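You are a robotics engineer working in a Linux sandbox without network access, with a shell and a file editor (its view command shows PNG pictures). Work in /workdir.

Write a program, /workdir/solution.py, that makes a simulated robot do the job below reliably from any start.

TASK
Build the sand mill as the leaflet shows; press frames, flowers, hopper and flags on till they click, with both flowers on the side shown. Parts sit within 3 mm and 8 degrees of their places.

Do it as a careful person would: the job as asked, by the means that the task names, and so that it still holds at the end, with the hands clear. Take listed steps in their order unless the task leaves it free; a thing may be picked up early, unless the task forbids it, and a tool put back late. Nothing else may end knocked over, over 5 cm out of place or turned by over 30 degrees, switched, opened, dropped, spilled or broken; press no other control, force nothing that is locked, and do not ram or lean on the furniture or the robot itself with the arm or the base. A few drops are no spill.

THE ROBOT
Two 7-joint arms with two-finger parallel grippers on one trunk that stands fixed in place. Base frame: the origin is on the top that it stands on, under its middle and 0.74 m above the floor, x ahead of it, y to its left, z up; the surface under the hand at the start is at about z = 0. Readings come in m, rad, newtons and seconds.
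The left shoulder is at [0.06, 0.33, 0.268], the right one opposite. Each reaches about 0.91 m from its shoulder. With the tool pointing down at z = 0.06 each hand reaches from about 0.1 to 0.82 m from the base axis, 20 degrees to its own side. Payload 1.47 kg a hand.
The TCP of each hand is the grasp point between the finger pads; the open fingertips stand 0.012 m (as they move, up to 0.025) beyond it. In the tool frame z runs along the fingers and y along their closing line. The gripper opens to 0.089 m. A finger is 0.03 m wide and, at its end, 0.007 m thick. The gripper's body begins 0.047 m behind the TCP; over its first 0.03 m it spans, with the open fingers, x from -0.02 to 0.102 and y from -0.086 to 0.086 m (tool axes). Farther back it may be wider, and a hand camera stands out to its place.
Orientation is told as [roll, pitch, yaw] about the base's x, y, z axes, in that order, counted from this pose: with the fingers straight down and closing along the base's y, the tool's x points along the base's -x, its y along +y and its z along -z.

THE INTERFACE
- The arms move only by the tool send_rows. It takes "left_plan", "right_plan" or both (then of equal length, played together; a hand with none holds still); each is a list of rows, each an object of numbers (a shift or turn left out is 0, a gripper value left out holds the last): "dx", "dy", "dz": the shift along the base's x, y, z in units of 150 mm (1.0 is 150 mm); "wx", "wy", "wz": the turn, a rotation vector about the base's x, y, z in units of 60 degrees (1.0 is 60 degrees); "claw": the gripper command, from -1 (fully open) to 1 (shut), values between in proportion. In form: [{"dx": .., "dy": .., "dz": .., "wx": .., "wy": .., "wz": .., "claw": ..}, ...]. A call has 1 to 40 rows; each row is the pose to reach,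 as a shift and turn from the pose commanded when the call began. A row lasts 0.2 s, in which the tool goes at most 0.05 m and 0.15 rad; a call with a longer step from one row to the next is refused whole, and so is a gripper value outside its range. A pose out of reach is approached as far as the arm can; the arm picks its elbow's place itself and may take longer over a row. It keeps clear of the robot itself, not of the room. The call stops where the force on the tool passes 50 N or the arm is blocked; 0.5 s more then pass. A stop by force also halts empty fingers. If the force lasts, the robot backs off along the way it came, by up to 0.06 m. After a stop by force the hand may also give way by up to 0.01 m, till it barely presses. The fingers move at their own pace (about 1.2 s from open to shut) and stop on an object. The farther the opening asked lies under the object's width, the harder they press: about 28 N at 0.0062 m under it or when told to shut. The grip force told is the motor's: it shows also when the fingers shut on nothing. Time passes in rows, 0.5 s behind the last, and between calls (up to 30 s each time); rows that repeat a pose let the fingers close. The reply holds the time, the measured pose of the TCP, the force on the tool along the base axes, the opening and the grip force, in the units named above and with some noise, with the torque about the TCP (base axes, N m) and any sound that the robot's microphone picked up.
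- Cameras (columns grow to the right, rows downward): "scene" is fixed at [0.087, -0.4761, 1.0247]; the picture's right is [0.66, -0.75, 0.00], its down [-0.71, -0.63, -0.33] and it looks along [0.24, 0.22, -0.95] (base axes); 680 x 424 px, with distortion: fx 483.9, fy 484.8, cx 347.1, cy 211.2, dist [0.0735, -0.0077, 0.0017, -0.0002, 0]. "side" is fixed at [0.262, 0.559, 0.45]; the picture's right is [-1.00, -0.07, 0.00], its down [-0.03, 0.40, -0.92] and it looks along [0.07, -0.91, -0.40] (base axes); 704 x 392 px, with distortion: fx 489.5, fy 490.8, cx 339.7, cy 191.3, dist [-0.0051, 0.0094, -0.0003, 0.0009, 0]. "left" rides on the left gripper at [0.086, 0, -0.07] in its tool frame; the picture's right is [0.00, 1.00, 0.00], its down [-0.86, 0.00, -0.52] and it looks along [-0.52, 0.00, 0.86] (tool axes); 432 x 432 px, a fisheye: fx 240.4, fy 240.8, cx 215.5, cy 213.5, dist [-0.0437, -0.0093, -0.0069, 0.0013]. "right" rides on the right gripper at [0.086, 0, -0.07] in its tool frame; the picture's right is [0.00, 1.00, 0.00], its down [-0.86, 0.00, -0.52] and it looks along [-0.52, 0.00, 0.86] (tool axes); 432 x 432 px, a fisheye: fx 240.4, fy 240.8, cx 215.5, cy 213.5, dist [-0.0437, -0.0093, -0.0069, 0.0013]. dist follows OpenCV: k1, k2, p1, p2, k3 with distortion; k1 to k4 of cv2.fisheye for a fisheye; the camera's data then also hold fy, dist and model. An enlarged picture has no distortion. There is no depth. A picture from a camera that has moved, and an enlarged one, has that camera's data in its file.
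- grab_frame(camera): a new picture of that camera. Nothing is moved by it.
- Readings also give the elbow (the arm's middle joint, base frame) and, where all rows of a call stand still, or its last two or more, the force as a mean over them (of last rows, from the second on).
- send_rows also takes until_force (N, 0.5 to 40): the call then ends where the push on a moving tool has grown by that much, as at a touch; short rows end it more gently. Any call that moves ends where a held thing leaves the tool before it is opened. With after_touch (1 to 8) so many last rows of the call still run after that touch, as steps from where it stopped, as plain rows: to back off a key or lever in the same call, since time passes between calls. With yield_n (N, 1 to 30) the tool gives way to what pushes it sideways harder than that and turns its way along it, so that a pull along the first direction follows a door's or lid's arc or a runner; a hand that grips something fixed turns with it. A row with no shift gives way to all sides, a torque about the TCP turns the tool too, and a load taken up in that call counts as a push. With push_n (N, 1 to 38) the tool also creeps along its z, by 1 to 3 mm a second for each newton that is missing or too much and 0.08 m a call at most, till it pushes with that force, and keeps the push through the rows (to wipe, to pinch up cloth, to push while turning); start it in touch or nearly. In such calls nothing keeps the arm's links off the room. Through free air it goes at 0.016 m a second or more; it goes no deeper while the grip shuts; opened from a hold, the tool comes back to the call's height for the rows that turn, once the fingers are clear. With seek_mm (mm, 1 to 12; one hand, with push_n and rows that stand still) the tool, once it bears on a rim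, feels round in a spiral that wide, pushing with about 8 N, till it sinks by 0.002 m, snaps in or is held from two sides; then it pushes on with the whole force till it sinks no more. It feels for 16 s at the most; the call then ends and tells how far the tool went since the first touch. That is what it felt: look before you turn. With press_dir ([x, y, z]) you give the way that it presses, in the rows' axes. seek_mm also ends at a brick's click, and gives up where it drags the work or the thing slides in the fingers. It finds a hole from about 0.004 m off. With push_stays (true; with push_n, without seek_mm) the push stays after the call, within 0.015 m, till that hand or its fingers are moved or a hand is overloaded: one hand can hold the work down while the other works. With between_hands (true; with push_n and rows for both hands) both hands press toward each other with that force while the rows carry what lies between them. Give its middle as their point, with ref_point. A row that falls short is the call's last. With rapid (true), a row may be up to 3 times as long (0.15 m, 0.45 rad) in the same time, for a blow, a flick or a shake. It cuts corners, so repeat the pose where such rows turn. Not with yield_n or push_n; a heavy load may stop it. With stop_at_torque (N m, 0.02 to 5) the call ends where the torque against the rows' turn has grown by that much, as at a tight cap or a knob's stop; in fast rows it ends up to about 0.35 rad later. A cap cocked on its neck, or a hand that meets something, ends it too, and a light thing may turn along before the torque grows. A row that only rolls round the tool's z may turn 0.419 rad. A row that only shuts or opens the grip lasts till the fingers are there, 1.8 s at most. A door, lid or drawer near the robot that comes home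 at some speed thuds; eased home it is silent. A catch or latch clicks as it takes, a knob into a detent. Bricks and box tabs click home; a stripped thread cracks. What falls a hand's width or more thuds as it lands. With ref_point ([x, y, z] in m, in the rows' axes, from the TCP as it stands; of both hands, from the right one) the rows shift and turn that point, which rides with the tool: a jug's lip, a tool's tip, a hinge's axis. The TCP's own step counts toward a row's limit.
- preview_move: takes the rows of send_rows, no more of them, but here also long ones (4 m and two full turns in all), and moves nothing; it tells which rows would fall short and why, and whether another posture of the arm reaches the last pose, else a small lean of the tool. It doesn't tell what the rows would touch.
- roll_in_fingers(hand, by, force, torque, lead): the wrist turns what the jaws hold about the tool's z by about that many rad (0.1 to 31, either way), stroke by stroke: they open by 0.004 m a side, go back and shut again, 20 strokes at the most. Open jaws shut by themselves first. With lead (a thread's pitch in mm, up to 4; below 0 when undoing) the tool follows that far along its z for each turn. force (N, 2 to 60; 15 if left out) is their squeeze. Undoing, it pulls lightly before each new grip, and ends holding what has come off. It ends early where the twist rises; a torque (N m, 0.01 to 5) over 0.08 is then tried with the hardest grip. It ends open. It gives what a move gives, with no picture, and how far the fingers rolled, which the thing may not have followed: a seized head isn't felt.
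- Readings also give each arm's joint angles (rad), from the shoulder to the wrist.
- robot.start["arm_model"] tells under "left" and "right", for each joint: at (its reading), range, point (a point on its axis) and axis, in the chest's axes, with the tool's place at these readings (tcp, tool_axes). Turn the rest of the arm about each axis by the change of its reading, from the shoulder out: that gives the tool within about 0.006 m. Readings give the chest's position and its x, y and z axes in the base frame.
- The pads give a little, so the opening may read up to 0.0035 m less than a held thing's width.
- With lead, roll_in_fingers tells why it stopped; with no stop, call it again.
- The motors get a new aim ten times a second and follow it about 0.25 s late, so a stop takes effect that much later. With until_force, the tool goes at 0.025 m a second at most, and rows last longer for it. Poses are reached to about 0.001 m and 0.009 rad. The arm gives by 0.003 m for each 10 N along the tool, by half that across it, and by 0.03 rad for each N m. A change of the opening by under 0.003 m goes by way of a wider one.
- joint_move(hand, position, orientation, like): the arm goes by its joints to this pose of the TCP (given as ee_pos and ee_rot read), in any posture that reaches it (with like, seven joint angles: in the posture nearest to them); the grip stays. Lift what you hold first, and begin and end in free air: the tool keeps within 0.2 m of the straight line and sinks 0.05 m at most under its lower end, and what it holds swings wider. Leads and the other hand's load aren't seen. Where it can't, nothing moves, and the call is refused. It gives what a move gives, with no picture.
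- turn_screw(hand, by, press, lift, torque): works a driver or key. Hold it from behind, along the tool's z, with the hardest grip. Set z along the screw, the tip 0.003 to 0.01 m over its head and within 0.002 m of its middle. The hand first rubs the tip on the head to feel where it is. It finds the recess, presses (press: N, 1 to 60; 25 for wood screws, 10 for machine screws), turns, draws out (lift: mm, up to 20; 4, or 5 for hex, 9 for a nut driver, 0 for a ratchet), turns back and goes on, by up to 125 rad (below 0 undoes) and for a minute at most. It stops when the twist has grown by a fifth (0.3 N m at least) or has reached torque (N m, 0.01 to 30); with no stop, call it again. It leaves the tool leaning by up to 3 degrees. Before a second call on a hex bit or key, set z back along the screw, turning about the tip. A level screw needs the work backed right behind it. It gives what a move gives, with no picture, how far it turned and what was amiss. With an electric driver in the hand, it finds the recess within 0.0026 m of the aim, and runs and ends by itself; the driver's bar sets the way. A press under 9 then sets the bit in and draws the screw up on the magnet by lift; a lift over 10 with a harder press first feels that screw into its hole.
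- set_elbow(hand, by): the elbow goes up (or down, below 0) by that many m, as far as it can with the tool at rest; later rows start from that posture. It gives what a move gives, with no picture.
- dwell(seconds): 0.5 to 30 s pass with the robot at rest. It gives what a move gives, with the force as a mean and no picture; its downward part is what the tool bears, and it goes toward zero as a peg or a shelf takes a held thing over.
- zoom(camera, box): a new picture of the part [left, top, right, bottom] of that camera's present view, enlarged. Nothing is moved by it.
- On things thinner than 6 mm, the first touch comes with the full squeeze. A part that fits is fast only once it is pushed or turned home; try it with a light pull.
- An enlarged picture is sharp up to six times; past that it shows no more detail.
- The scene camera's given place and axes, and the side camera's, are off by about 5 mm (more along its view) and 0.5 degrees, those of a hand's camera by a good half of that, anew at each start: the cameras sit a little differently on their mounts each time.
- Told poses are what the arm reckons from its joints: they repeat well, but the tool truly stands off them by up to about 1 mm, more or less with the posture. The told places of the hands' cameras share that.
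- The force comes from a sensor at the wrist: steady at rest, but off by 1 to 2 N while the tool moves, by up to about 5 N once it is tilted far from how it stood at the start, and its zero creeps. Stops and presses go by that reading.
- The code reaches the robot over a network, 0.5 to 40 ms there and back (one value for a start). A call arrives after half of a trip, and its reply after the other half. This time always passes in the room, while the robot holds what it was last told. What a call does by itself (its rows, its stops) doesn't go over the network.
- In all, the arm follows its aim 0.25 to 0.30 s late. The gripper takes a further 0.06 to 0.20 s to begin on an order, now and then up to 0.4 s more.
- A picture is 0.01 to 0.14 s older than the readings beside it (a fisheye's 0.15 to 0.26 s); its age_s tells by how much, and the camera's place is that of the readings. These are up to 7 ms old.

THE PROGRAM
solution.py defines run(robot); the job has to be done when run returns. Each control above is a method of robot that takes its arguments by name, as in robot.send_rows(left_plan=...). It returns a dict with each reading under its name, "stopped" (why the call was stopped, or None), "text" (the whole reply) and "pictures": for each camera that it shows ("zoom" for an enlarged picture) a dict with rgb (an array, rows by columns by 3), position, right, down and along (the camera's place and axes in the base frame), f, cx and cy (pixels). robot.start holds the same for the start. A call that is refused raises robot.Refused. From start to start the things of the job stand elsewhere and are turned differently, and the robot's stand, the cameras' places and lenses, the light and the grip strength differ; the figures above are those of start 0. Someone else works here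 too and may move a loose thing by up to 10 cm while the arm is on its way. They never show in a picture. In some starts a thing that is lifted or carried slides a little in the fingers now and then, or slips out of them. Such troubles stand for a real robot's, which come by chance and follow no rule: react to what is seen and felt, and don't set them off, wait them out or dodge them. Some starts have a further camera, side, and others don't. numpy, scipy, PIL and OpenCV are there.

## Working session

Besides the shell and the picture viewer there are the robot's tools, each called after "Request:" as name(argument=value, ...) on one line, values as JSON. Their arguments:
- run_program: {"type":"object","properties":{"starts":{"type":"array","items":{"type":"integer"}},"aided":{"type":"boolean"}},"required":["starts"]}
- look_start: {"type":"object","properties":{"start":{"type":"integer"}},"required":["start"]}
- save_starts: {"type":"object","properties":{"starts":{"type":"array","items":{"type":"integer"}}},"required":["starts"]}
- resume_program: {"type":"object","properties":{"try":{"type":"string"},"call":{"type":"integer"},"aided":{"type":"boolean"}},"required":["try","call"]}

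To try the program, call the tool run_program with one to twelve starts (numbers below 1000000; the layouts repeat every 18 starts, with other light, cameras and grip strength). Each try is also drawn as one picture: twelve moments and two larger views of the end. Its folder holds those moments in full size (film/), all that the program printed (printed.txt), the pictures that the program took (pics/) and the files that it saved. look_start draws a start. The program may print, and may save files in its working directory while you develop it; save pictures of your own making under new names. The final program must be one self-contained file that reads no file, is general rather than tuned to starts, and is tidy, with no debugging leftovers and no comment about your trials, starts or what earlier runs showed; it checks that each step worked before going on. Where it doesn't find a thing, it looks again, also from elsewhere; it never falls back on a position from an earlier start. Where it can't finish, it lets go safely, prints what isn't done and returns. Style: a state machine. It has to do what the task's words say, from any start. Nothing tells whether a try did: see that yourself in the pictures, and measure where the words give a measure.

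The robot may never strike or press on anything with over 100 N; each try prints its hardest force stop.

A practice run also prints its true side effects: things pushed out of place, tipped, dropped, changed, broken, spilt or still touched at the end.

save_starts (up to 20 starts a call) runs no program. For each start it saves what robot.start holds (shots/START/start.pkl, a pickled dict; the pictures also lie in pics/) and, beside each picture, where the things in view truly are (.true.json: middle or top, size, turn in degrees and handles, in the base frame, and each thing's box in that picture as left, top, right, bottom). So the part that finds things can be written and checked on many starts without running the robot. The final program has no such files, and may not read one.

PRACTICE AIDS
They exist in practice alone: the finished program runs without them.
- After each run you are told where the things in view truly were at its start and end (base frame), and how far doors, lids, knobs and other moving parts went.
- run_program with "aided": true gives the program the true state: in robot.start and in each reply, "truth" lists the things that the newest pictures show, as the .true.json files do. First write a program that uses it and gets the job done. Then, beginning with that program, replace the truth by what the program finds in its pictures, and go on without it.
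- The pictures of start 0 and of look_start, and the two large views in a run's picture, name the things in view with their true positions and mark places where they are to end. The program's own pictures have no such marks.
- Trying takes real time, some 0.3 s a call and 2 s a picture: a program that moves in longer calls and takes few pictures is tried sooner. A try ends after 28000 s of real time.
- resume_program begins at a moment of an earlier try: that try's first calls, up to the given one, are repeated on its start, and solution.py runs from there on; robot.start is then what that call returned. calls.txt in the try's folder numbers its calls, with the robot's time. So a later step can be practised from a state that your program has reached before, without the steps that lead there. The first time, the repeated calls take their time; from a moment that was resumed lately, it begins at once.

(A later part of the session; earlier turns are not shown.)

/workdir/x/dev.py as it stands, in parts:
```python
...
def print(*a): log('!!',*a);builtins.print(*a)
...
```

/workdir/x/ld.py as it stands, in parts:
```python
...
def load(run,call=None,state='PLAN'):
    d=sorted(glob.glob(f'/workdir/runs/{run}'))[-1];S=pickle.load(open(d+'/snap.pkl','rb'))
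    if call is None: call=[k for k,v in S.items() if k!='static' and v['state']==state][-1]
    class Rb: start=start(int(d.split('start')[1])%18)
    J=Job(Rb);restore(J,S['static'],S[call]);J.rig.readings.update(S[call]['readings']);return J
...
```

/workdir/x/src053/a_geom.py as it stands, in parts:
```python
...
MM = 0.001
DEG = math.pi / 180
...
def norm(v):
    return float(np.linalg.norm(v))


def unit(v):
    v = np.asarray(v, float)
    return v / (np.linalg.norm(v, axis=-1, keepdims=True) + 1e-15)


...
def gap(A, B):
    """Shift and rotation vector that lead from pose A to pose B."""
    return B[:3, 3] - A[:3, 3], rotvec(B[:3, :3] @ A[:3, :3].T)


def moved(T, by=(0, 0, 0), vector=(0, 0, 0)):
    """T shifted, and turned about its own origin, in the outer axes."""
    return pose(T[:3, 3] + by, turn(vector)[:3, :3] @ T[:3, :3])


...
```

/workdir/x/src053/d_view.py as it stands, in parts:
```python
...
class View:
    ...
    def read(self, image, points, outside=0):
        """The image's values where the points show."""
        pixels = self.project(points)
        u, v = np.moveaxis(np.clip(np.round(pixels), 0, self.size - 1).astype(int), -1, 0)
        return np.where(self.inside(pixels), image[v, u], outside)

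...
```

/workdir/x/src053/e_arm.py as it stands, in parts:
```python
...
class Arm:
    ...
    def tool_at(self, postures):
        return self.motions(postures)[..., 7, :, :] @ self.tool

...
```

```bash
cd /workdir; export OMP_NUM_THREADS=1; grep -n -m1 -B6 -A3 'leant on' runs/051_start139/out.txt | cut -c1-300; grep -n -A12 '^def line' src/a_geom.py; cat > x/t22.py <<'E'
exec(open('x/ld.py').read())
np.set_printoptions(suppress=True,linewidth=200)
for a,b,like in((441,442,[0.05,-0.39,-0.02,2.85,0.98,1.22,-1.74]),(638,642,[0.74,-0.16,-0.04,2.1,0.94,1.04,-0.13])):
    J=load('053_start151',a);h=J.hands[1];A=h.pose;B=h.arm.tool_at(np.array(like));X=load('053_start151',b).hands[1].pose
    for f in np.arange(.2,.75,.05):
        N=h.arm.tool_at(h.posture+f*(like-h.posture));Sl=moved(A,*(f*v for v in gap(A,B)))
        print('%.2f'%f,'pos nominal %.0f line %.0f'%(norm(gap(N,X)[0])/MM,norm(gap(Sl,X)[0])/MM),'rot nominal',(gap(N,X)[1]/DEG).round(),'slerp',(gap(Sl,X)[1]/DEG).round(),'up',X[2,:3].round(2),unit(A[2,:3]*(1-f)+f*B[2,:3]).round(2),N[2,:3].round(2))
    print()
E
python3 x/t22.py
```

```text
416-   #425 t=644.4 cpu 0.7 send_rows  right (341.2 -466.8 109.0 | -39.5 37.5 -120.3) F[0.4, -0.8, -0.3] w52.0/0
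417-   #426 t=645.4 cpu 0.1 joint_move  right (333.8 -477.6 92.2 | -49.0 48.8 -134.6) F[0.3, -0.9, -0.5] w52.0/0 q[-0.86 0.50 0.01 2.02 0.45 1.67 -2.27] dq 0.01
418-   #427 t=646.4 cpu 0.0 send_rows  right (330.2 -459.8 83.3 | -49.0 48.7 -134.5) F[0.2, -1.0, -0.4] w52.0/0
419-  fit40 flower s 0.64 c 0.78 n 224 v2 (315.5 -394.0 56.4 | -107.8 58.5 162.8) moved [-2.5 -0.1 0.8 | 9.2 -0.2 1.8]
420-  fit40 yellow wheel s 0.68 c 0.80 n 83 v2 (318.8 -356.0 55.7 | -90.0 -38.3 175.9) moved [-1.7 -0.0 0.1 | 0.0 -0.0 -0.5]
421-  CHECK flower 0.9 mm 9.5 deg (38.1 -0.5 56.4 | -107.8 58.5 -103.1)
422:   #431 t=648.7 cpu 0.3 send_rows  right (330.5 -464.8 75.1 | -59.3 55.0 -140.8) F[0.9, -0.7, -0.5] w52.0/0 the right wrist leant on something, up to 9 N
423-   #432 t=652.0 cpu 0.0 send_rows until_force=4 right (320.5 -425.8 62.1 | -60.0 55.0 -141.5) F[0.2, -0.9, -0.7] w52.0/0 the right wrist leant on something, up to 21 N
424-   #433 t=653.5 cpu 0.0 send_rows  right (320.5 -425.9 62.1 | -60.0 55.0 -141.5) F[0.4, -1.1, -0.3] w36.3/28
425-   #434 t=654.6 cpu 0.2 send_rows  left (324.1 -236.5 72.0 | 0.4 70.1 86.5) F[0.2, 0.3, -0.7] w0.0/23
76:def line(A, B, step, angle):
77-    """Even steps from pose A (left out) to pose B."""
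78-    by, vector = gap(A, B)
79-    n = max(1, math.ceil(max(norm(by) / step, norm(vector) / angle)))
80-    return [moved(A, by * i / n, vector * i / n) for i in range(1, n + 1)]
81-
82-
83-def swing(a, b):
84-    """The shortest rotation vector that takes direction a to direction b."""
85-    axis = np.cross(a, b)
86-    if norm(axis) < 1e-9:
87-        axis = 1e-9 * unit(np.cross(a, EX if abs(a[0]) < 0.9 else EY))
88-    return unit(axis) * math.atan2(norm(axis), np.dot(a, b))
0.20 pos nominal 12 line 24 rot nominal [  3. -18.   4.] slerp [ 4. -7.  5.] up [-0.19 -0.2  -0.96] [-0.32 -0.12 -0.94] [-0.45 -0.29 -0.84]
0.25 pos nominal 7 line 24 rot nominal [ -1. -18.   2.] slerp [ 0. -6.  3.] up [-0.19 -0.2  -0.96] [-0.26 -0.15 -0.95] [-0.42 -0.36 -0.83]
0.30 pos nominal 2 line 26 rot nominal [ -6. -18.   1.] slerp [-4. -4.  1.] up [-0.19 -0.2  -0.96] [-0.2  -0.19 -0.96] [-0.38 -0.43 -0.82]
0.35 pos nominal 3 line 28 rot nominal [-10. -18.  -1.] slerp [-7. -3. -0.] up [-0.19 -0.2  -0.96] [-0.14 -0.22 -0.97] [-0.33 -0.48 -0.81]
0.40 pos nominal 9 line 30 rot nominal [-14. -17.  -3.] slerp [-11.  -1.  -2.] up [-0.19 -0.2  -0.96] [-0.07 -0.26 -0.96] [-0.27 -0.54 -0.8 ]
0.45 pos nominal 14 line 33 rot nominal [-18. -16.  -5.] slerp [-15.   0.  -4.] up [-0.19 -0.2  -0.96] [ 0.01 -0.3  -0.96] [-0.21 -0.58 -0.79]
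0.50 pos nominal 19 line 37 rot nominal [-22. -15.  -6.] slerp [-18.   1.  -6.] up [-0.19 -0.2  -0.96] [ 0.08 -0.33 -0.94] [-0.14 -0.62 -0.77]
0.55 pos nominal 25 line 41 rot nominal [-26. -13.  -8.] slerp [-22.   3.  -7.] up [-0.19 -0.2  -0.96] [ 0.15 -0.36 -0.92] [-0.07 -0.65 -0.76]
0.60 pos nominal 30 line 45 rot nominal [-30. -11. -10.] slerp [-25.   4.  -9.] up [-0.19 -0.2  -0.96] [ 0.22 -0.39 -0.89] [ 0.01 -0.67 -0.74]
0.65 pos nominal 36 line 49 rot nominal [-34.  -9. -11.] slerp [-29.   6. -11.] up [-0.19 -0.2  -0.96] [ 0.29 -0.42 -0.86] [ 0.09 -0.68 -0.72]
0.70 pos nominal 42 line 53 rot nominal [-38.  -6. -13.] slerp [-33.   7. -13.] up [-0.19 -0.2  -0.96] [ 0.35 -0.44 -0.83] [ 0.17 -0.69 -0.71]

0.20 pos nominal 217 line 175 rot nominal [ 33. -18.  39.] slerp [ 24. -11.  30.] up [ 0.32 -0.51 -0.8 ] [ 0.54 -0.16 -0.82] [ 0.46  0.1  -0.88]
0.25 pos nominal 197 line 150 rot nominal [ 31. -21.  35.] slerp [ 21. -12.  25.] up [ 0.32 -0.51 -0.8 ] [ 0.52 -0.21 -0.83] [ 0.41  0.11 -0.91]
0.30 pos nominal 174 line 125 rot nominal [ 30. -23.  31.] slerp [ 19. -12.  19.] up [ 0.32 -0.51 -0.8 ] [ 0.5  -0.25 -0.83] [ 0.35  0.12 -0.93]
0.35 pos nominal 150 line 103 rot nominal [ 28. -25.  27.] slerp [ 16. -12.  14.] up [ 0.32 -0.51 -0.8 ] [ 0.47 -0.29 -0.83] [ 0.28  0.11 -0.95]
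0.40 pos nominal 124 line 84 rot nominal [ 26. -26.  22.] slerp [ 14. -13.   9.] up [ 0.32 -0.51 -0.8 ] [ 0.44 -0.34 -0.83] [ 0.22  0.09 -0.97]
0.45 pos nominal 97 line 73 rot nominal [ 24. -28.  16.] slerp [ 11. -13.   4.] up [ 0.32 -0.51 -0.8 ] [ 0.41 -0.38 -0.83] [ 0.16  0.06 -0.99]
0.50 pos nominal 67 line 71 rot nominal [ 21. -29.  11.] slerp [  8. -13.  -2.] up [ 0.32 -0.51 -0.8 ] [ 0.38 -0.43 -0.82] [ 0.09  0.02 -1.  ]
0.55 pos nominal 36 line 80 rot nominal [ 18. -29.   5.] slerp [  6. -13.  -7.] up [ 0.32 -0.51 -0.8 ] [ 0.35 -0.47 -0.81] [ 0.03 -0.03 -1.  ]
0.60 pos nominal 7 line 97 rot nominal [ 15. -30.  -1.] slerp [  3. -13. -12.] up [ 0.32 -0.51 -0.8 ] [ 0.32 -0.51 -0.8 ] [-0.02 -0.09 -1.  ]
0.65 pos nominal 32 line 118 rot nominal [ 11. -29.  -8.] slerp [  0. -14. -17.] up [ 0.32 -0.51 -0.8 ] [ 0.29 -0.55 -0.79] [-0.06 -0.17 -0.98]
0.70 pos nominal 67 line 142 rot nominal [  8. -29. -14.] slerp [ -2. -14. -22.] up [ 0.32 -0.51 -0.8 ] [ 0.25 -0.59 -0.77] [-0.09 -0.25 -0.96]
```

```bash
cd /workdir; export OMP_NUM_THREADS=1; cat > x/t22.py <<'E'
exec(open('x/ld.py').read())
np.set_printoptions(suppress=True,linewidth=200)
h=load('053_start151',441).hands[1]
for a,b,x in(([-0.01,-1.11,0.23,2.25,0.15,1.87,-0.70],[0.23,-1.3,0.47,2.07,0.01,2.06,-2.9],[0.59,-1.09,0.43,2.08,-0.10,2.06,-2.26]),):
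    a,b,x=map(np.array,(a,b,x));A,B,X=h.arm.tool_at([a,b,x])
    for f in np.arange(.5,1,.05):
        N=h.arm.tool_at(a+f*(b-a))
        print('%.2f'%f,'pos nominal %.0f'%(norm(gap(N,X)[0])/MM),'up',X[2,:3].round(2),unit(A[2,:3]*(1-f)+f*B[2,:3]).round(2),N[2,:3].round(2))
R=pickle.load(open('/tmp/R.pkl','rb'));H={h.name:h for h in h.rig.hands};D=[]
for r in R:
    U=H[r[2]].arm.tool_at(np.linspace(r[4],r[5],9))[:,2,:3];D.append(np.linalg.norm(U-unit(np.linspace(U[0],U[-1],9)),axis=1).max()/DEG)
print(np.percentile(D,[10,25,50,75,90,99]),len(R)/24)
E
python3 x/t22.py; cat src/g_find.py
```

```text
0.50 pos nominal 48 up [-0.39 -0.23 -0.89] [-0.16 -0.12 -0.98] [-0.29  0.12 -0.95]
0.55 pos nominal 42 up [-0.39 -0.23 -0.89] [-0.18 -0.15 -0.97] [-0.32  0.08 -0.94]
0.60 pos nominal 36 up [-0.39 -0.23 -0.89] [-0.2  -0.17 -0.96] [-0.35  0.05 -0.94]
0.65 pos nominal 30 up [-0.39 -0.23 -0.89] [-0.22 -0.2  -0.96] [-0.37  0.   -0.93]
0.70 pos nominal 23 up [-0.39 -0.23 -0.89] [-0.24 -0.22 -0.95] [-0.39 -0.04 -0.92]
0.75 pos nominal 17 up [-0.39 -0.23 -0.89] [-0.26 -0.25 -0.93] [-0.4  -0.09 -0.91]
0.80 pos nominal 11 up [-0.39 -0.23 -0.89] [-0.27 -0.27 -0.92] [-0.4  -0.14 -0.91]
0.85 pos nominal 4 up [-0.39 -0.23 -0.89] [-0.29 -0.29 -0.91] [-0.4 -0.2 -0.9]
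0.90 pos nominal 3 up [-0.39 -0.23 -0.89] [-0.31 -0.32 -0.9 ] [-0.39 -0.25 -0.89]
0.95 pos nominal 9 up [-0.39 -0.23 -0.89] [-0.33 -0.34 -0.88] [-0.37 -0.31 -0.88]
[ 0.219  0.652  2.68   7.872 17.67  56.862] 138.16666666666666
# ---------------------------------------------------------------------------
# Finding parts in wide views: by colour, then by outline, then by edges
# ---------------------------------------------------------------------------

SURELY_SEEN = 1.3   # the shares of a part's edges and of its outline that the pictures confirm, added up
CELL = 8 * MM
VOLUME = lattice(np.arange(-0.2, 0.8, CELL), np.arange(-0.96, 0.8, CELL), np.arange(CELL / 2, 0.32, CELL))


def grown(mask, pixels):
    disc = cv2.getStructuringElement(cv2.MORPH_ELLIPSE, (2 * pixels + 1,) * 2)
    return cv2.dilate(mask.astype(np.uint8), disc) > 0


def laid_down(kind, T):
    """The nearest pose in which the part lies still on the table."""
    vector = min((swing(T[:3, :3] @ twin.T @ rest[2, :3], EZ) for rest in kind.rests
                  for twin in (kind.twins if kind.folds else turn(EZ * (heading(rest[2]) - heading(T[2])))[None])[:, :3, :3]),
                 key=norm)
    laid = turn(vector, apply(T, kind.middle)) @ T
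    return moved(laid, -EZ * apply(laid, kind.corners)[:, 2].min())


def apart(kind, A, B):
    """How far a part's corners are apart in two poses, at the most."""
    return np.abs(apply(A, kind.corners) - apply(B, kind.corners)).max()


def body_of(part, slack=3):
    """A part as a body for a fit. If it seems to lie on the table or stand in its holder, it is kept there."""
    if part.in_holder:
        upright = turn(swing(part.pose[:3, 2], EZ), part.middle) @ part.pose
        upright[2, 3], tilt = HELD_AT[part.kind], 0.1 if part.kind is FLOWER else 1.5
        return Body([(part.kind, upright)], (slack, slack, 0.2, tilt, tilt, 2 * slack))
    laid = laid_down(part.kind, part.pose)
    if apart(part.kind, laid, part.pose) < (15 if part.kind is BASE else 1.5 if part.kind is FLAG else 4) * MM:
        return Body([(part.kind, laid)], (slack, slack, 0.2, 0.1, 0.1, slack))
    return Body([part.piece], (slack,) * 6)


class Patch:
    """What a view shows round a point, in cells: 1 for a kind's colour, -1 for background, 0 where it can't tell."""

    HALF = 36

    def __init__(self, view, image, point, kind):
        self.eye = view.eye
        along = unit(point - self.eye)
        axes = turn(swing(EZ, along))[:3, :3]
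        cell = max(2.6 * MM, kind.radius / 18) / norm(point - self.eye)
        steps = (np.arange(-self.HALF, self.HALF, 0.5) + 0.25) * cell
        fine = view.read(image, self.eye + lattice(steps, steps, [1])[:, :, 0] @ axes.T)
        self.values = np.pad(cv2.resize(fine.astype(np.float32), None, fx=0.5, fy=0.5)[1:-1, 1:-1], 1)
        self.lens = axes / (cell, cell, 1)
        skin = kind.skin[kind.skin[:, 2] > kind.foot]
        self.skin = skin[spread(skin, kind.radius / 18)].astype(np.float32)

    def covered(self, poses):
        maps = (poses[:, :3, :3].swapaxes(1, 2) @ self.lens).astype(np.float32)
        rays = self.skin @ maps + ((poses[:, None, :3, 3] - self.eye) @ self.lens).astype(np.float32)
        u, v = (np.clip(rays[..., i] / rays[..., 2] + self.HALF, 0, 2 * self.HALF - 1).astype(np.int32) for i in (0, 1))
        cells = np.zeros((len(poses), *self.values.shape), bool)
        cells[np.arange(len(poses))[:, None], u, v] = True
        return cells

    def gain(self, poses):
        return self.covered(poses).reshape(len(poses), -1) @ self.values.ravel()

    def match(self, T):
        """The cells that speak for the pose, and all that speak."""
        cells = self.covered(T[None])[0]
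        inside, around = self.values[cells], self.values[grown(cells, 5) & ~grown(cells, 1)]
        return np.array([inside.clip(0).sum(), np.abs(inside).clip(0.1).sum() + around.clip(0).sum()])


def outline_match(patches, T):
    """How well the pose explains the patches, from 0 to 1."""
    support, total = sum((patch.match(T) for patch in patches), np.array([0, 1]))
    return support / total


def usual_turns(kind):
    """The orientations in which the part lies still, rest by rest."""
    return [[turn(EZ * yaw * DEG) @ rest for yaw in range(0, 360 // (kind.folds or 12) if abs(rest[2, 2]) > 0.99 else 360, 20)]
            for rest in kind.rests]


def all_turns():
    """Orientations of every sort, in groups by the side that is up."""
    turns = np.array([pose(axes=R) for R in Rotation.random(900, RANDOM).as_matrix()])
    sides = np.c_[turns[:, 2, :3], -turns[:, 2, :3]].argmax(1)
    return [turns[sides == side] for side in range(6)]


def outline_poses(kind, groups, point, patches, support):
    """Different poses near the point, on something up to that high, that fill the patches well.

    They are bred from groups of orientations. The three best come first, then each group's best.
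    """
    def placed(rests, values):
        tilts = Rotation.from_rotvec(values[:, 3:] * (1, 1, 0)) * Rotation.from_rotvec(values[:, 3:] * EZ)
        T = rests.copy()
        T[:, :3, :3] = tilts.as_matrix() @ rests[:, :3, :3]
        T[:, :2, 3] = values[:, :2] - T[:, :2, :3] @ kind.middle
        T[:, 2, 3] = values[:, 2] - (T[:, 2, :3] @ kind.corners.T).min(1)
        return T

    rests, group = np.concatenate(groups), np.repeat(range(len(groups)), [len(turns) for turns in groups])
    values = np.zeros((len(rests), 6))   # x, y, the height of its lowest point, two tilts and the yaw
    values[:, :3] = point - placed(rests, values)[:, :3] @ np.r_[kind.middle, 1]
    for keep, size in ((32, 14), (20, 9), (14, 6), (10, 4), (8, 2.5), (8, 1.5)):
        brood = max(8, 400 // len(rests))
        noise = RANDOM.normal(size=(len(rests), brood, 6)) * size * (MM, MM, 0.7 * MM, 0.6 * DEG, 0.6 * DEG, DEG)
        noise *= np.linspace(0, 1, brood)[:, None] ** 0.5
        tried = values[:, None] + noise
        tried[..., 2] = tried[..., 2].clip(0, support)
        poses = placed(np.repeat(rests, brood, 0), tried.reshape(-1, 6))
        gains = sum(patch.gain(poses) for patch in patches).reshape(-1, brood)
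        gains = gains - np.abs(gains) * 0.15 * np.linalg.norm(tried[..., 3:5], axis=2)
        order = np.argsort(-gains.max(1))
        order = order[np.union1d(np.arange(len(order))[:keep], np.unique(group[order], return_index=True)[1])]
        rests, group, values = rests[order], group[order], tried[order, gains.argmax(1)[order]]
    poses = []
    for i, T in enumerate(placed(rests, values)):
        if (len(poses) < 3 or group[i] not in group[:i]) and all(kind.miss(T, other)[1] > 18 * DEG for other in poses):
            poses.append(T)
    return poses


def best_fit(kind, guesses, views, others, patches=()):
    """Of some rough poses, the one whose edges fit the views best and that explains the patches, as a fitted body."""
    def merit(body):
        sunk = max(0, -apply(body.pose, kind.corners)[:, 2].min() - 2 * MM)
        upside_down, propped_up = body.pose[2, 2] < -0.9, body.sigma[2] > 1
        edges = (body.score - 0.3 - sunk / (20 * MM) - 0.08 * upside_down - 0.04 * propped_up) * body.points
        return edges * (0.1 + outline_match(patches, body.pose))

    def fitted(T):
        body = body_of(Part(kind, T), 4)
        fit([body], views, others, reach=3 * MM)
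        return body

    bodies = [fitted(T) for T in guesses]
    bodies += [fitted(laid) for body in bodies
               if body.sigma[2] > 1 and apart(kind, laid := laid_down(kind, body.pose), body.pose) < 14 * MM]
    DEBUG.append([(int(math.acos(np.clip(b.pose[2,2],-1,1))/DEG), round(float(b.score),2), b.points) for b in bodies])
    return max(bodies, key=merit)


def second_thoughts(kind, T, views, others):
    """The best fit among a pose and those that it may be mistaken for."""
    return best_fit(kind, [T @ lookalike for lookalike in kind.lookalikes], views, others)


def pennant_roll(T, views, others):
    """A flag's pose, rolled about its pole to where the views show most yellow."""
    rolls = np.arange(-180, 180, 4) * DEG
    rolls = rolls[[roll == 0 or apply(T @ turn(EZ * roll), FLAG.corners)[:, 2].min() > -4 * MM for roll in rolls]]
    gains = np.zeros(len(rolls))
    yellow = triangles_of(piece for piece in others if piece[0].colour == "yellow")
    for view in views:
        scale = view.focal[0] * MM / norm(view.eye - T[:3, 3])
        known = grown(view.silhouette(np.r_[apply(T, POLE.triangles * MM), yellow]), math.ceil(scale))
        values = (view.mask("yellow") - 0.25) * ~(known | view.mask("dark")) / scale ** 2
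        gains += [values[view.silhouette(apply(T @ turn(EZ * roll), PENNANT.triangles * MM)) > 0].sum() for roll in rolls]
    return T @ turn(EZ * rolls[np.argmax(gains + (rolls == 0) * (10 + 0.15 * gains.max()))])


def rolled_right(T, views, others, anywhere=True):
    """A flag's pose, rolled till the pennant's edges fit: by a little, or if it may be anywhere by any angle."""
    tip, cover = apply(T, FLAG.skin[FLAG.skin[:, 1] > 10 * MM]), np.r_[apply(T, POLE.triangles * MM), triangles_of(others)]
    if not anywhere and all(view.shows(tip, cover).mean() < 0.4 for view in views):
        return T
    starts = [(T, 0)] + ([(pennant_roll(T, views, others), 0.03)] if anywhere else [])
    bodies = {Body([(FLAG, start @ turn(EZ * roll * DEG))], (0.2, 0.2, 0.5, 0.2, 0.2, 10), start): credit
              for start, credit in starts for roll in (0, -4, 4, -8, 8)}
    for body in bodies:
        fit([body], views, others, 0.6 * MM)
    return max(bodies, key=lambda body: body.score + bodies[body]).pose


def near(parts, point, distance=0.08):
    return [part.piece for part in parts if norm(part.middle - point) < part.kind.radius + distance]


def colour_share(pieces, views, cover):
    """What share of the pieces' visible skin has its own colour in the views."""
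    hits = [[False]]
    for (kind, T), view in itertools.product(pieces, views):
        skin = apply(T, kind.skin[spread(kind.skin, kind.radius / 10)])
        in_shade = SHADES.get(kind.colour, kind.colour)
        lit = skin[view.shows(skin, cover) & (view.read(view.mask("dark"), skin) == 0)]
        lit = lit[spread(unit(lit - view.eye), kind.radius / 10 / norm(skin[0] - view.eye))]
        hits.append(view.read(grown(view.mask(kind.colour) | view.mask(in_shade), 2), lit))
    return np.concatenate(hits).mean()


class Finder:
    """Finds parts in some wide views of a still scene. What has been found no longer counts as evidence."""

    def __init__(self, views, region, close_views=lambda points: []):
        self.views, self.region, self.close_views = views, region, close_views
        self.found = []
        self.taken = [np.zeros(view.labels.shape, bool) for view in views]
        indices = [np.arange(view.labels.size, dtype=np.int32).reshape(view.labels.shape) for view in views]
        self.pixels = [view.read(image, VOLUME) for view, image in zip(views, indices)]
        self.bare = self.count(~grown(~view.mask("wood"), 2) for view in views)

    def count(self, masks):
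        """For each cell of the volume, in how many of the views' masks it shows."""
        return sum(mask.ravel()[pixels].astype(np.int8) for mask, pixels in zip(masks, self.pixels))

    def note(self, part):
        self.found.append(part)
        for view, taken in zip(self.views, self.taken):
            taken |= grown(view.silhouette(triangles_of([part.piece])), 2)

    def seeds(self, kind):
        """Points where the views agree on a patch of the kind's colour, the likeliest first."""
        votes = self.count(grown(self.own(view, kind), 2) for view in self.views)
        votes = (2 * votes - 2 - 5 * self.bare).clip(0).astype(np.float32) * self.region
        plan = votes.max(2)
        blobs = ndimage.gaussian_filter(plan, 0.45 * kind.radius / CELL)
        blobs -= 1.3 * ndimage.gaussian_filter(plan, 0.9 * kind.radius / CELL)
        peaks = np.argwhere((blobs == ndimage.maximum_filter(blobs, 5)) & (blobs > 0.04))
        for i, j in sorted(peaks, key=lambda peak: -blobs[tuple(peak)])[:8]:
            window = np.s_[max(0, i - 3):i + 4, max(0, j - 3):j + 4]
            yield np.average(VOLUME[window].reshape(-1, 3), 0, votes[window].ravel() ** 4 + 1e-6)

    def own(self, view, kind):
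        """Where the view shows that kind's colour, other than as a fringe or on parts found so far."""
        alike = {"red": ("red", "pink", "orange"), "yellow": ("yellow", "pink")}.get(kind.colour, [kind.colour])
        known = grown(view.silhouette(triangles_of(p.piece for p in self.found if p.kind.colour in alike)), 2)
        return ndimage.binary_opening(view.mask(kind.colour), np.ones((2, 2))) & ~known

    def evidence(self, kind, point):
        """The views that show most of the kind's colour round the point, and their patches."""
        patches = {}
        for view, taken in zip(self.views, self.taken):
            own, wood = self.own(view, kind), view.mask("wood")
            fringe = grown(own, 1) & ~own
            background = np.where(wood | view.mask("other"), 1.0, 0.15) * ~(own | fringe | taken)
            patches[view] = Patch(view, own + 0.5 * (fringe & ~wood) - background, point, kind)
        amounts = {view: patch.values[24:-24, 24:-24].clip(0).sum() for view, patch in patches.items()}
        views = sorted(filter(amounts.get, patches), key=lambda view: -amounts[view] / norm(view.eye - point) ** 3)[:4]
        return views, [patches[view] for view in views]

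    def confirms(self, part, others):
        """Whether the views still show the part in its place."""
        cover = triangles_of([part.piece] + near(others, part.middle, 0.15))
        return colour_share([part.piece], self.views, cover) > (0.3 if part.kind in (RAKE, SPADE) else 0.6)

    def search(self, kind, turns, close_views):
        """The part of that kind that is best seen, starting from those orientations, and how well it is seen."""
        candidates = []
        for point in self.seeds(kind):
            views, patches = self.evidence(kind, point)
            if len(views) >= 2:
                under = [part.skin[np.linalg.norm(part.skin - point, axis=1) < kind.radius, 2] for part in self.found]
                guesses = outline_poses(kind, turns, point, patches, max(np.concatenate([[24 * MM], *under])))
                candidates.append((outline_match(patches, guesses[0]), guesses, views, patches, point))
                if candidates[-1][0] > 0.85:
                    break
        best, best_merit = None, 1.1
        for match, guesses, views, patches, point in sorted(candidates, key=lambda candidate: -candidate[0])[:3]:
            if match > 0.35 and best_merit < SURELY_SEEN:
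                close, others = close_views(apply(guesses[0], kind.corners)), near(self.found, point)
                views = (close + views)[:4]
                body = second_thoughts(kind, best_fit(kind, guesses, views, others, patches).pose, views, others)
                DEBUG.append((round(float(match), 2), round(float(outline_match(patches, body.pose)), 2)))
                part = Part(kind, rolled_right(body.pose, views, others) if kind is FLAG else body.pose)
                hard_to_see = 0.16 * part.in_holder + 0.15 * (kind is RAKE)
                merit = body.score + outline_match(patches, part.pose) + hard_to_see
                if body.score > 0.44 and merit > best_merit:
                    best, best_merit = part, merit
        return best, best_merit

    def find(self, kind, peer=None):
        """One more part of that kind, or None. Given a way to peer at places, it is also sought in odd poses."""
        part, merit = self.search(kind, usual_turns(kind), self.close_views)
        if peer and merit < SURELY_SEEN:
            odd, odd_merit = self.search(kind, usual_turns(kind) + all_turns(), peer)
            part = odd if odd_merit > merit + 0.05 else part
        if part:
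            self.note(part)
        return part

    def leaflet(self, base):
        """The leaflet, which leans somewhere behind the base."""
        places = lattice(np.arange(0.3, 0.7, 0.01), base.middle[1] + np.arange(-0.3, 0.3, 0.015), [0]).reshape(-1, 1, 3)
        points = places + LEAFLET.skin[spread(LEAFLET.skin, 30 * MM)]
        votes = sum(view.read(view.mask("white") - 2.0 * view.mask("wood") - 0.5 * view.mask("other"), points)
                    for view in self.views)
        body = Body([(LEAFLET, pose(places[votes.sum(1).argmax(), 0]))], (15, 15, 0.1, 0.1, 0.1, 6))
        fit([body], self.views, reach=15 * MM)
        return Part(LEAFLET, body.pose)

    def clutter(self, low, high):
        """Points on the hull of all else that stands on the table between two corners."""
        filled = (self.bare == 0) & (self.count(self.taken) == 0) & (sum(pixels > 0 for pixels in self.pixels) > 0)
        filled &= ((VOLUME[..., :2] > low) & (VOLUME[..., :2] < high)).all(-1)
        filled[..., 0] = ndimage.binary_opening(filled[..., 0], np.ones((3, 3)))
        filled = np.logical_and.accumulate(filled, 2)
        return VOLUME[filled & ~ndimage.binary_erosion(filled, border_value=1)]


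DEBUG = []
```

```bash
cd /workdir; cat src/l_look.py; head -30 src/a_geom.py; grep -n 'DEBUG' src/*.py x/dev.py x/lib.py | cut -c1-160
```

```text
# ---------------------------------------------------------------------------
# Looking
# ---------------------------------------------------------------------------

IN_FINGERS = (2, 0.5, 3, 0.7, 2.5, 2)             # how a held part may be off, in the tool's axes
IN_MILL = (1.5, 1.5, 0.3, 0.03, 0.03, 1)          # how the parts of the mill may be off together
OTHER_ARM = (1.5, 1.5, 1.5, 0.2, 0.2, 0.2)        # how one arm may be off the other
# For each hand the stations of a survey: x of the spot looked at and the azimuth of the look.
STATIONS = {"left": ((0.4, 0), (0.2, 150), (0.2, -140), (0.33, -70)),
            "right": ((0.2, -150), (0.4, 20), (0.18, 140), (0.33, -50))}


class Eyes:
    """Keeps the world's model true to the pictures."""

    def __init__(self, rig, world):
        self.rig, self.world = rig, world
        self.surveys = 0
        self.stale = True   # whether something has gone astray since the last survey

    def close_views(self, points, worker=None, margin=8 * MM):
        """Enlarged views of the points from both hands. Places in them count as the working hand reckons them."""
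        views = []
        for hand in self.rig.hands:
            view = self.rig.close_view(hand, points, margin)
            if view:
                view.sigma = OTHER_ARM if hand.other is worker else view.sigma
                views.append(view)
        return views

    def peer(self, points):
        """Bring a hand to where it looks at the points from close by, and take enlarged views of them."""
        target, cover = points.mean(0), triangles_of(part.piece for part in self.world.mill)
        for hand in sorted(self.rig.hands, key=lambda hand: norm(hand.arm.shoulder - target) + bool(hand.load)):
            tools = (hand.looking(target, azimuth, elevation, distance) for distance in (0.26, 0.36, 0.48)
                     for elevation in (60, 75) for azimuth in (0, -50, 50, -100, 100, 180))
            if visit(self.world, hand, (tool for tool in tools if hand.view_from(tool).shows(points, cover).mean() > 0.7)):
                break
        return self.close_views(points)

    def stations(self):
        """Take the hands from station to station over the table, and yield the hand that has got to one."""
        world, (left, right) = self.world, self.rig.hands
        middle = (world.low[1] + 0.35) / 2
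        visit(world, left, [left.looking(np.array([0.3, 0.25, 0]), azimuth, 70, 0.48) for azimuth in (-20, 20, -60)])
        for hand, ys in ((right, np.linspace(middle, world.low[1] + 0.2, 4)), (left, np.linspace(0.3, middle + 0.1, 4))):
            for y, (x, azimuth) in zip(ys, STATIONS[hand.name]):
                azimuth += 50 * self.surveys
                if visit(world, hand, [hand.looking(np.array([x, y, 0]), azimuth + aside, elevation, 0.46 / math.sin(elevation * DEG))
                                       for aside in (0, 30, -30, 60, -60) for elevation in (72, 62)]):
                    yield hand

    def green_view(self, hand, view):
        """An enlarged picture of the largest green patch in a hand's view."""
        boxes = cv2.connectedComponentsWithStats(view.mask("green").astype(np.uint8))[2][1:]
        if not len(boxes):
            return []
        left, top, width, height, _ = boxes[boxes[:, 4].argmax()].tolist()
        box = np.clip([left - 12, top - 12, left + width + 12, top + height + 12], 0, view.size[0])
        return [self.rig.picture("zoom", hand, box=box.tolist())]

    def calibrate(self, base, wide, close):
        """Learn how the hands' cameras sit, from the base seen from all round and from each hand's own fingers."""
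        bodies = [body_of(base, 5)] + [Body([(FINGERS, hand.first_pose)], (0.3, 0.2, 0.4, 0.2, 0.2, 0.2), only_in=hand.first_view)
                                       for hand in self.rig.hands]
        for views, reach in ((wide, 8 * MM), (close, 3 * MM), (close, 1.5 * MM)):
            fit(bodies, views + [hand.first_view for hand in self.rig.hands], reach=reach,
                cameras=[hand.camera for hand in self.rig.hands])
            bodies[0] = second_thoughts(BASE, bodies[0].pose, views, [])
        base.pose = bodies[0].pose

    def survey(self):
        """Look the whole table over, and find the mill and the loose parts."""
        world, wide, close = self.world, [], []
        for hand in self.stations():
            wide.append(self.rig.wide_view(hand))
            close += [] if world.fixtures else self.green_view(hand, wide[-1])
        self.surveys += 1
        if len(wide) < 4:
            raise Lost("the hands could not get round the table")
        if not world.fixtures:
            world.low, world.high = table_corners(wide)
        region = (VOLUME[..., 2] < 0.11) & (world.wall_gaps(VOLUME) > 0) & (VOLUME[..., 0] > world.low[0]) & (VOLUME[..., 1] < 0.55)
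        for hand in self.rig.hands:
            region &= np.linalg.norm((VOLUME - hand.arm.shoulder)[..., :2], axis=-1) > 0.07
        for leaflet in world.fixtures[:1]:
            behind, aside, _ = np.moveaxis(apply(turn(EY * -30 * DEG) @ inv(leaflet.pose), VOLUME), -1, 0)
            region &= (behind < -8 * MM) | (np.abs(aside) > 0.21)
        for part in world.mill:
            region |= np.linalg.norm(VOLUME - part.middle, axis=-1) < 0.1
        if not world.fixtures:
            base = Finder(wide, region).find(BASE)
            if not base:
                raise Lost("the base was not found")
            self.calibrate(base, wide, close)
            world.loose = [base] + [part for part in world.loose if part.kind is not BASE]
        finder = Finder(wide, region, self.close_views)
        self.take_stock(finder)
        if not world.fixtures:
            self.find_fixtures(finder)
        self.stale = False

    def take_stock(self, finder):
        """Keep what is still where it was, and search for the rest of the kit."""
        world = self.world
        if world.mill and not finder.confirms(world.mill[0], world.mill[1:]):
            base = finder.find(BASE)
            if not base:
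                raise Lost("the base was not found")
            world.site = finder.found.pop().pose
        sure = [part for part in world.mill + world.loose
                if finder.confirms(part, [other for other in world.things if norm(other.middle - part.middle) > 0])]
        doubtful = [seat for seat in world.seats
                    if seat.filled and not any(norm(part.middle - world.seated(seat).middle) == 0 for part in sure)]
        for part in sure:
            finder.note(part)
        world.loose = [part for part in world.loose if part in sure]
        known = [part.kind for part in world.mill + world.loose + [hand.load for hand in self.rig.hands if hand.load]]
        finds = [(kind, not world.fixtures and finder.find(kind) or finder.find(kind, self.peer))
                 for kind in KIT for _ in range(kind.count - known.count(kind))]
        world.loose += [part for _, part in finds if part]
        for seat in doubtful:
            if not any(seat in above.bearers for above in world.seats if above.filled and above not in doubtful):
                stray, merit = finder.search(seat.kind, usual_turns(seat.kind), self.close_views)
                if merit > SURELY_SEEN and all(norm(stray.middle - part.middle) > 22 * MM for part in world.mill[1:]):
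                    finder.note(stray)
                    world.loose.append(stray)
                    seat.filled = False
        for seat, part in itertools.product(world.open_seats if world.mill else [], list(world.loose)):
            if part.kind is seat.kind and all(bearer.filled for bearer in seat.bearers) and seat.takes(part, world.site):
                world.loose.remove(part)
                seat.filled = True
        missing = [kind.name for kind, part in finds if not part]
        if missing and (self.surveys < 2 or not world.fixtures):
            raise Lost("not found: " + ", ".join(missing))

    def find_fixtures(self, finder):
        """Place the leaflet, the holders of the frames and of the tools, and whatever else stands about."""
        world = self.world
        holders = []
        for holder, kinds, span in ((RACK, (TALL_FRAME, SHORT_FRAME), 148 * MM), (STAND, (SPADE, RAKE), 66 * MM)):
            places = [part.pose[:3, 3] * (1, 1, 0) for part in world.loose if part.kind in kinds]
            if norm(np.ptp(places, axis=0) - EY * span) > 15 * MM:
                world.loose = [part for part in world.loose if part.kind not in kinds]
                raise Lost(f"the {holder.name} was not found")
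            holders.append(Part(holder, pose(np.mean(places, 0))))
        world.fixtures = [finder.leaflet(world.base)] + holders
        finder.note(world.fixtures[0])
        world.clutter = finder.clutter((0.16, world.low[1] + 0.03), world.high - 0.03)
        world.ground = 0.0

    def measure(self, bodies, views, others, may_roll=True):
        """Fit the bodies, and make sure that the pictures do show them there. All but the first may be hidden."""
        first = bodies[0]
        for reach in (3 * MM, 7 * MM):
            fit(bodies, views, others, reach)
            if first.pieces[0][0] is FLAG:
                first.pieces = [(FLAG, rolled_right(first.pose, views, others, may_roll))]
            cover = triangles_of([piece for body in bodies for piece in body.pieces] + others)
            doubtful = [body for body in bodies if (body is first or body.points > 60)
                        and body.score < max(0.42, 0.85 - colour_share(body.pieces, views, cover))]
            if not doubtful:
                return
        raise Lost(f"the {doubtful[0].pieces[0][0].name} is not where it was expected")

    def locate(self, hand, part):
        """Measure a loose part's pose anew for the hand that is above it. If that fails, the part is forgotten."""
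        self.world.loose.remove(part)
        views, others = self.close_views(part.skin, hand, 12 * MM), [other.piece for other in self.world.things]
        body = body_of(part)
        self.measure([body], views, others)
        if part.kind is not FLAG:
            body = second_thoughts(part.kind, body.pose, views, others)
        part.pose = body.pose
        self.world.loose.append(part)

    def held(self, hand, views, others):
        """A hand's part as a body for a fit. If it fits badly, it may have slid in the fingers or swung between them."""
        kind, pads = hand.load.kind, hand.pose @ shift(z=15 * MM)

        def body(angle=0, slide=(0, 0, 0)):
            slip = pose(np.array(slide) * MM) @ turn(EY * angle * DEG, 15 * MM * EZ)
            return Body([(kind, hand.pose @ slip @ hand.hold)], IN_FINGERS, pads)

        def score(*slip):
            trial = body(*slip)
            fit([trial], views, others, 3 * MM)
            return trial.score

        if (unmoved := score()) > 0.62:
            return body()
        slips = itertools.product((0, -10, 10, -20, 20), ((0, 0, 0), (0, 0, 6), (-6, 0, 0), (6, 0, 0)))
        scores = {(): unmoved + 0.1, **{slip: score(*slip) for slip in slips}}
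        return body(*max(scores, key=scores.get))

    def offered(self, hand):
        """The pose of the part that the other hand holds out, as this hand reckons it."""
        giver = hand.other
        views = self.close_views(apply(giver.pose @ giver.hold, giver.load.kind.skin), hand, 12 * MM)
        body = self.held(giver, views, [])
        body.sigma = np.hypot(body.sigma, 1)
        self.measure([body], views, [])
        giver.hold = inv(giver.pose) @ body.pose
        return body.pose

    def bearers(self, seat, site):
        """What bears a seat as a body, and the rest of the mill."""
        filled = [other for other in self.world.seats if other.filled]
        body = Body([(other.kind, site @ other.local) for other in seat.bearers], IN_MILL, pose((site @ seat.local)[:3, 3]))
        return body, [(other.kind, site @ other.local) for other in filled if other not in seat.bearers and other is not seat]

    def sight(self, hand, seat, site):
        """Measure how a hand holds its part. Returns the site that the seat's bearers tell."""
        points = np.concatenate([apply(T, seat.kind.skin) for T in (hand.pose @ hand.hold, site @ seat.local)])
        views, (bearers, rest) = self.close_views(points, hand, 30 * MM), self.bearers(seat, site)
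        held = self.held(hand, views, bearers.pieces + rest)
        self.measure([held, bearers], views, rest, may_roll=False)
        hand.hold = inv(hand.pose) @ held.pose
        return bearers.pose @ inv(seat.bearers[0].local)

    def inspect(self, hand, seat):
        """Measure the part that should be in a seat. Returns it, and the site that its bearers tell."""
        part, (bearers, rest) = self.world.seated(seat), self.bearers(seat, self.world.site)
        body = Body([part.piece], (2, 2, 2, 3, 3, 3))
        self.measure([body, bearers], self.close_views(part.skin, hand, 30 * MM), rest)
        return Part(seat.kind, body.pose), bearers.pose @ inv(seat.bearers[0].local)

    def watch(self, hand, pieces, avoid):
        """Put a hand where it sees the pieces well, from another side than the working hand does."""
        worker = hand.other
        points = np.concatenate([apply(T, kind.skin[spread(kind.skin, kind.radius / 5)]) for kind, T in pieces])
        target = points.mean(0)
        cover = np.r_[triangles_of(pieces + near(self.world.things, target, 0.2)),
                      apply(worker.pose, box_triangles(gripper_boxes(worker.width)))]
        own = box_triangles(gripper_boxes(hand.width)[:-2])
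        first_ray = unit(target - (worker.pose @ worker.mount)[:3, 3])

        def merit(tool):
            view = hand.view_from(tool)
            view.balls, ray = worker.arm.balls(worker.posture), target - view.eye
            ahead = unit(ray) @ view.pose[:3, 2] > math.cos(20 * DEG)
            crossing = min(0.8, norm(np.cross(unit(ray), first_ray)))
            return ahead * view.shows(points, np.r_[cover, apply(tool, own)]).mean() * crossing / max(0.35, norm(ray))

        tools = [hand.looking(target + 25 * MM * EZ, azimuth, elevation, distance) for azimuth in (-90, -60, -120, -30, -150, -5)
                 for elevation in (20, 32, 45) for distance in (0.34, 0.26, 0.42)]
        merits = np.array([merit(tool) for tool in tools])
        present = 1.4 * merit(hand.pose)
        visit(self.world, hand, [tools[i] for i in np.argsort(-merits) if merits[i] > present], avoid)


import contextlib
import copy
import itertools
import math
import re
from dataclasses import dataclass, replace
from enum import Enum, auto

import cv2
import numpy as np
from scipy import ndimage
from scipy.sparse.csgraph import dijkstra
from scipy.spatial import ConvexHull, Delaunay, cKDTree
from scipy.spatial.transform import Rotation

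# ---------------------------------------------------------------------------
# Poses: 4 x 4 matrices, metres and radians
# ---------------------------------------------------------------------------

MM = 0.001
DEG = math.pi / 180
EX, EY, EZ = np.eye(3)
TOOL_DOWN = np.diag([-1.0, 1.0, -1.0, 1.0])
RANDOM = np.random.default_rng(0)


def norm(v):
    return float(np.linalg.norm(v))


src/g_find.py:146:    DEBUG.append([(int(math.acos(np.clip(b.pose[2,2],-1,1))/DEG), round(float(b.score),2), b.points) for b in bodies])
src/g_find.py:270:                DEBUG.append((round(float(match), 2), round(float(outline_match(patches, body.pose)), 2)))
src/g_find.py:307:DEBUG = []
x/dev.py:51:        cover=dump(bodies,others);DEBUG.clear()
x/dev.py:63:    log('  FIND',kind.name,r and P3(r.pose),DEBUG);DEBUG.clear()
```

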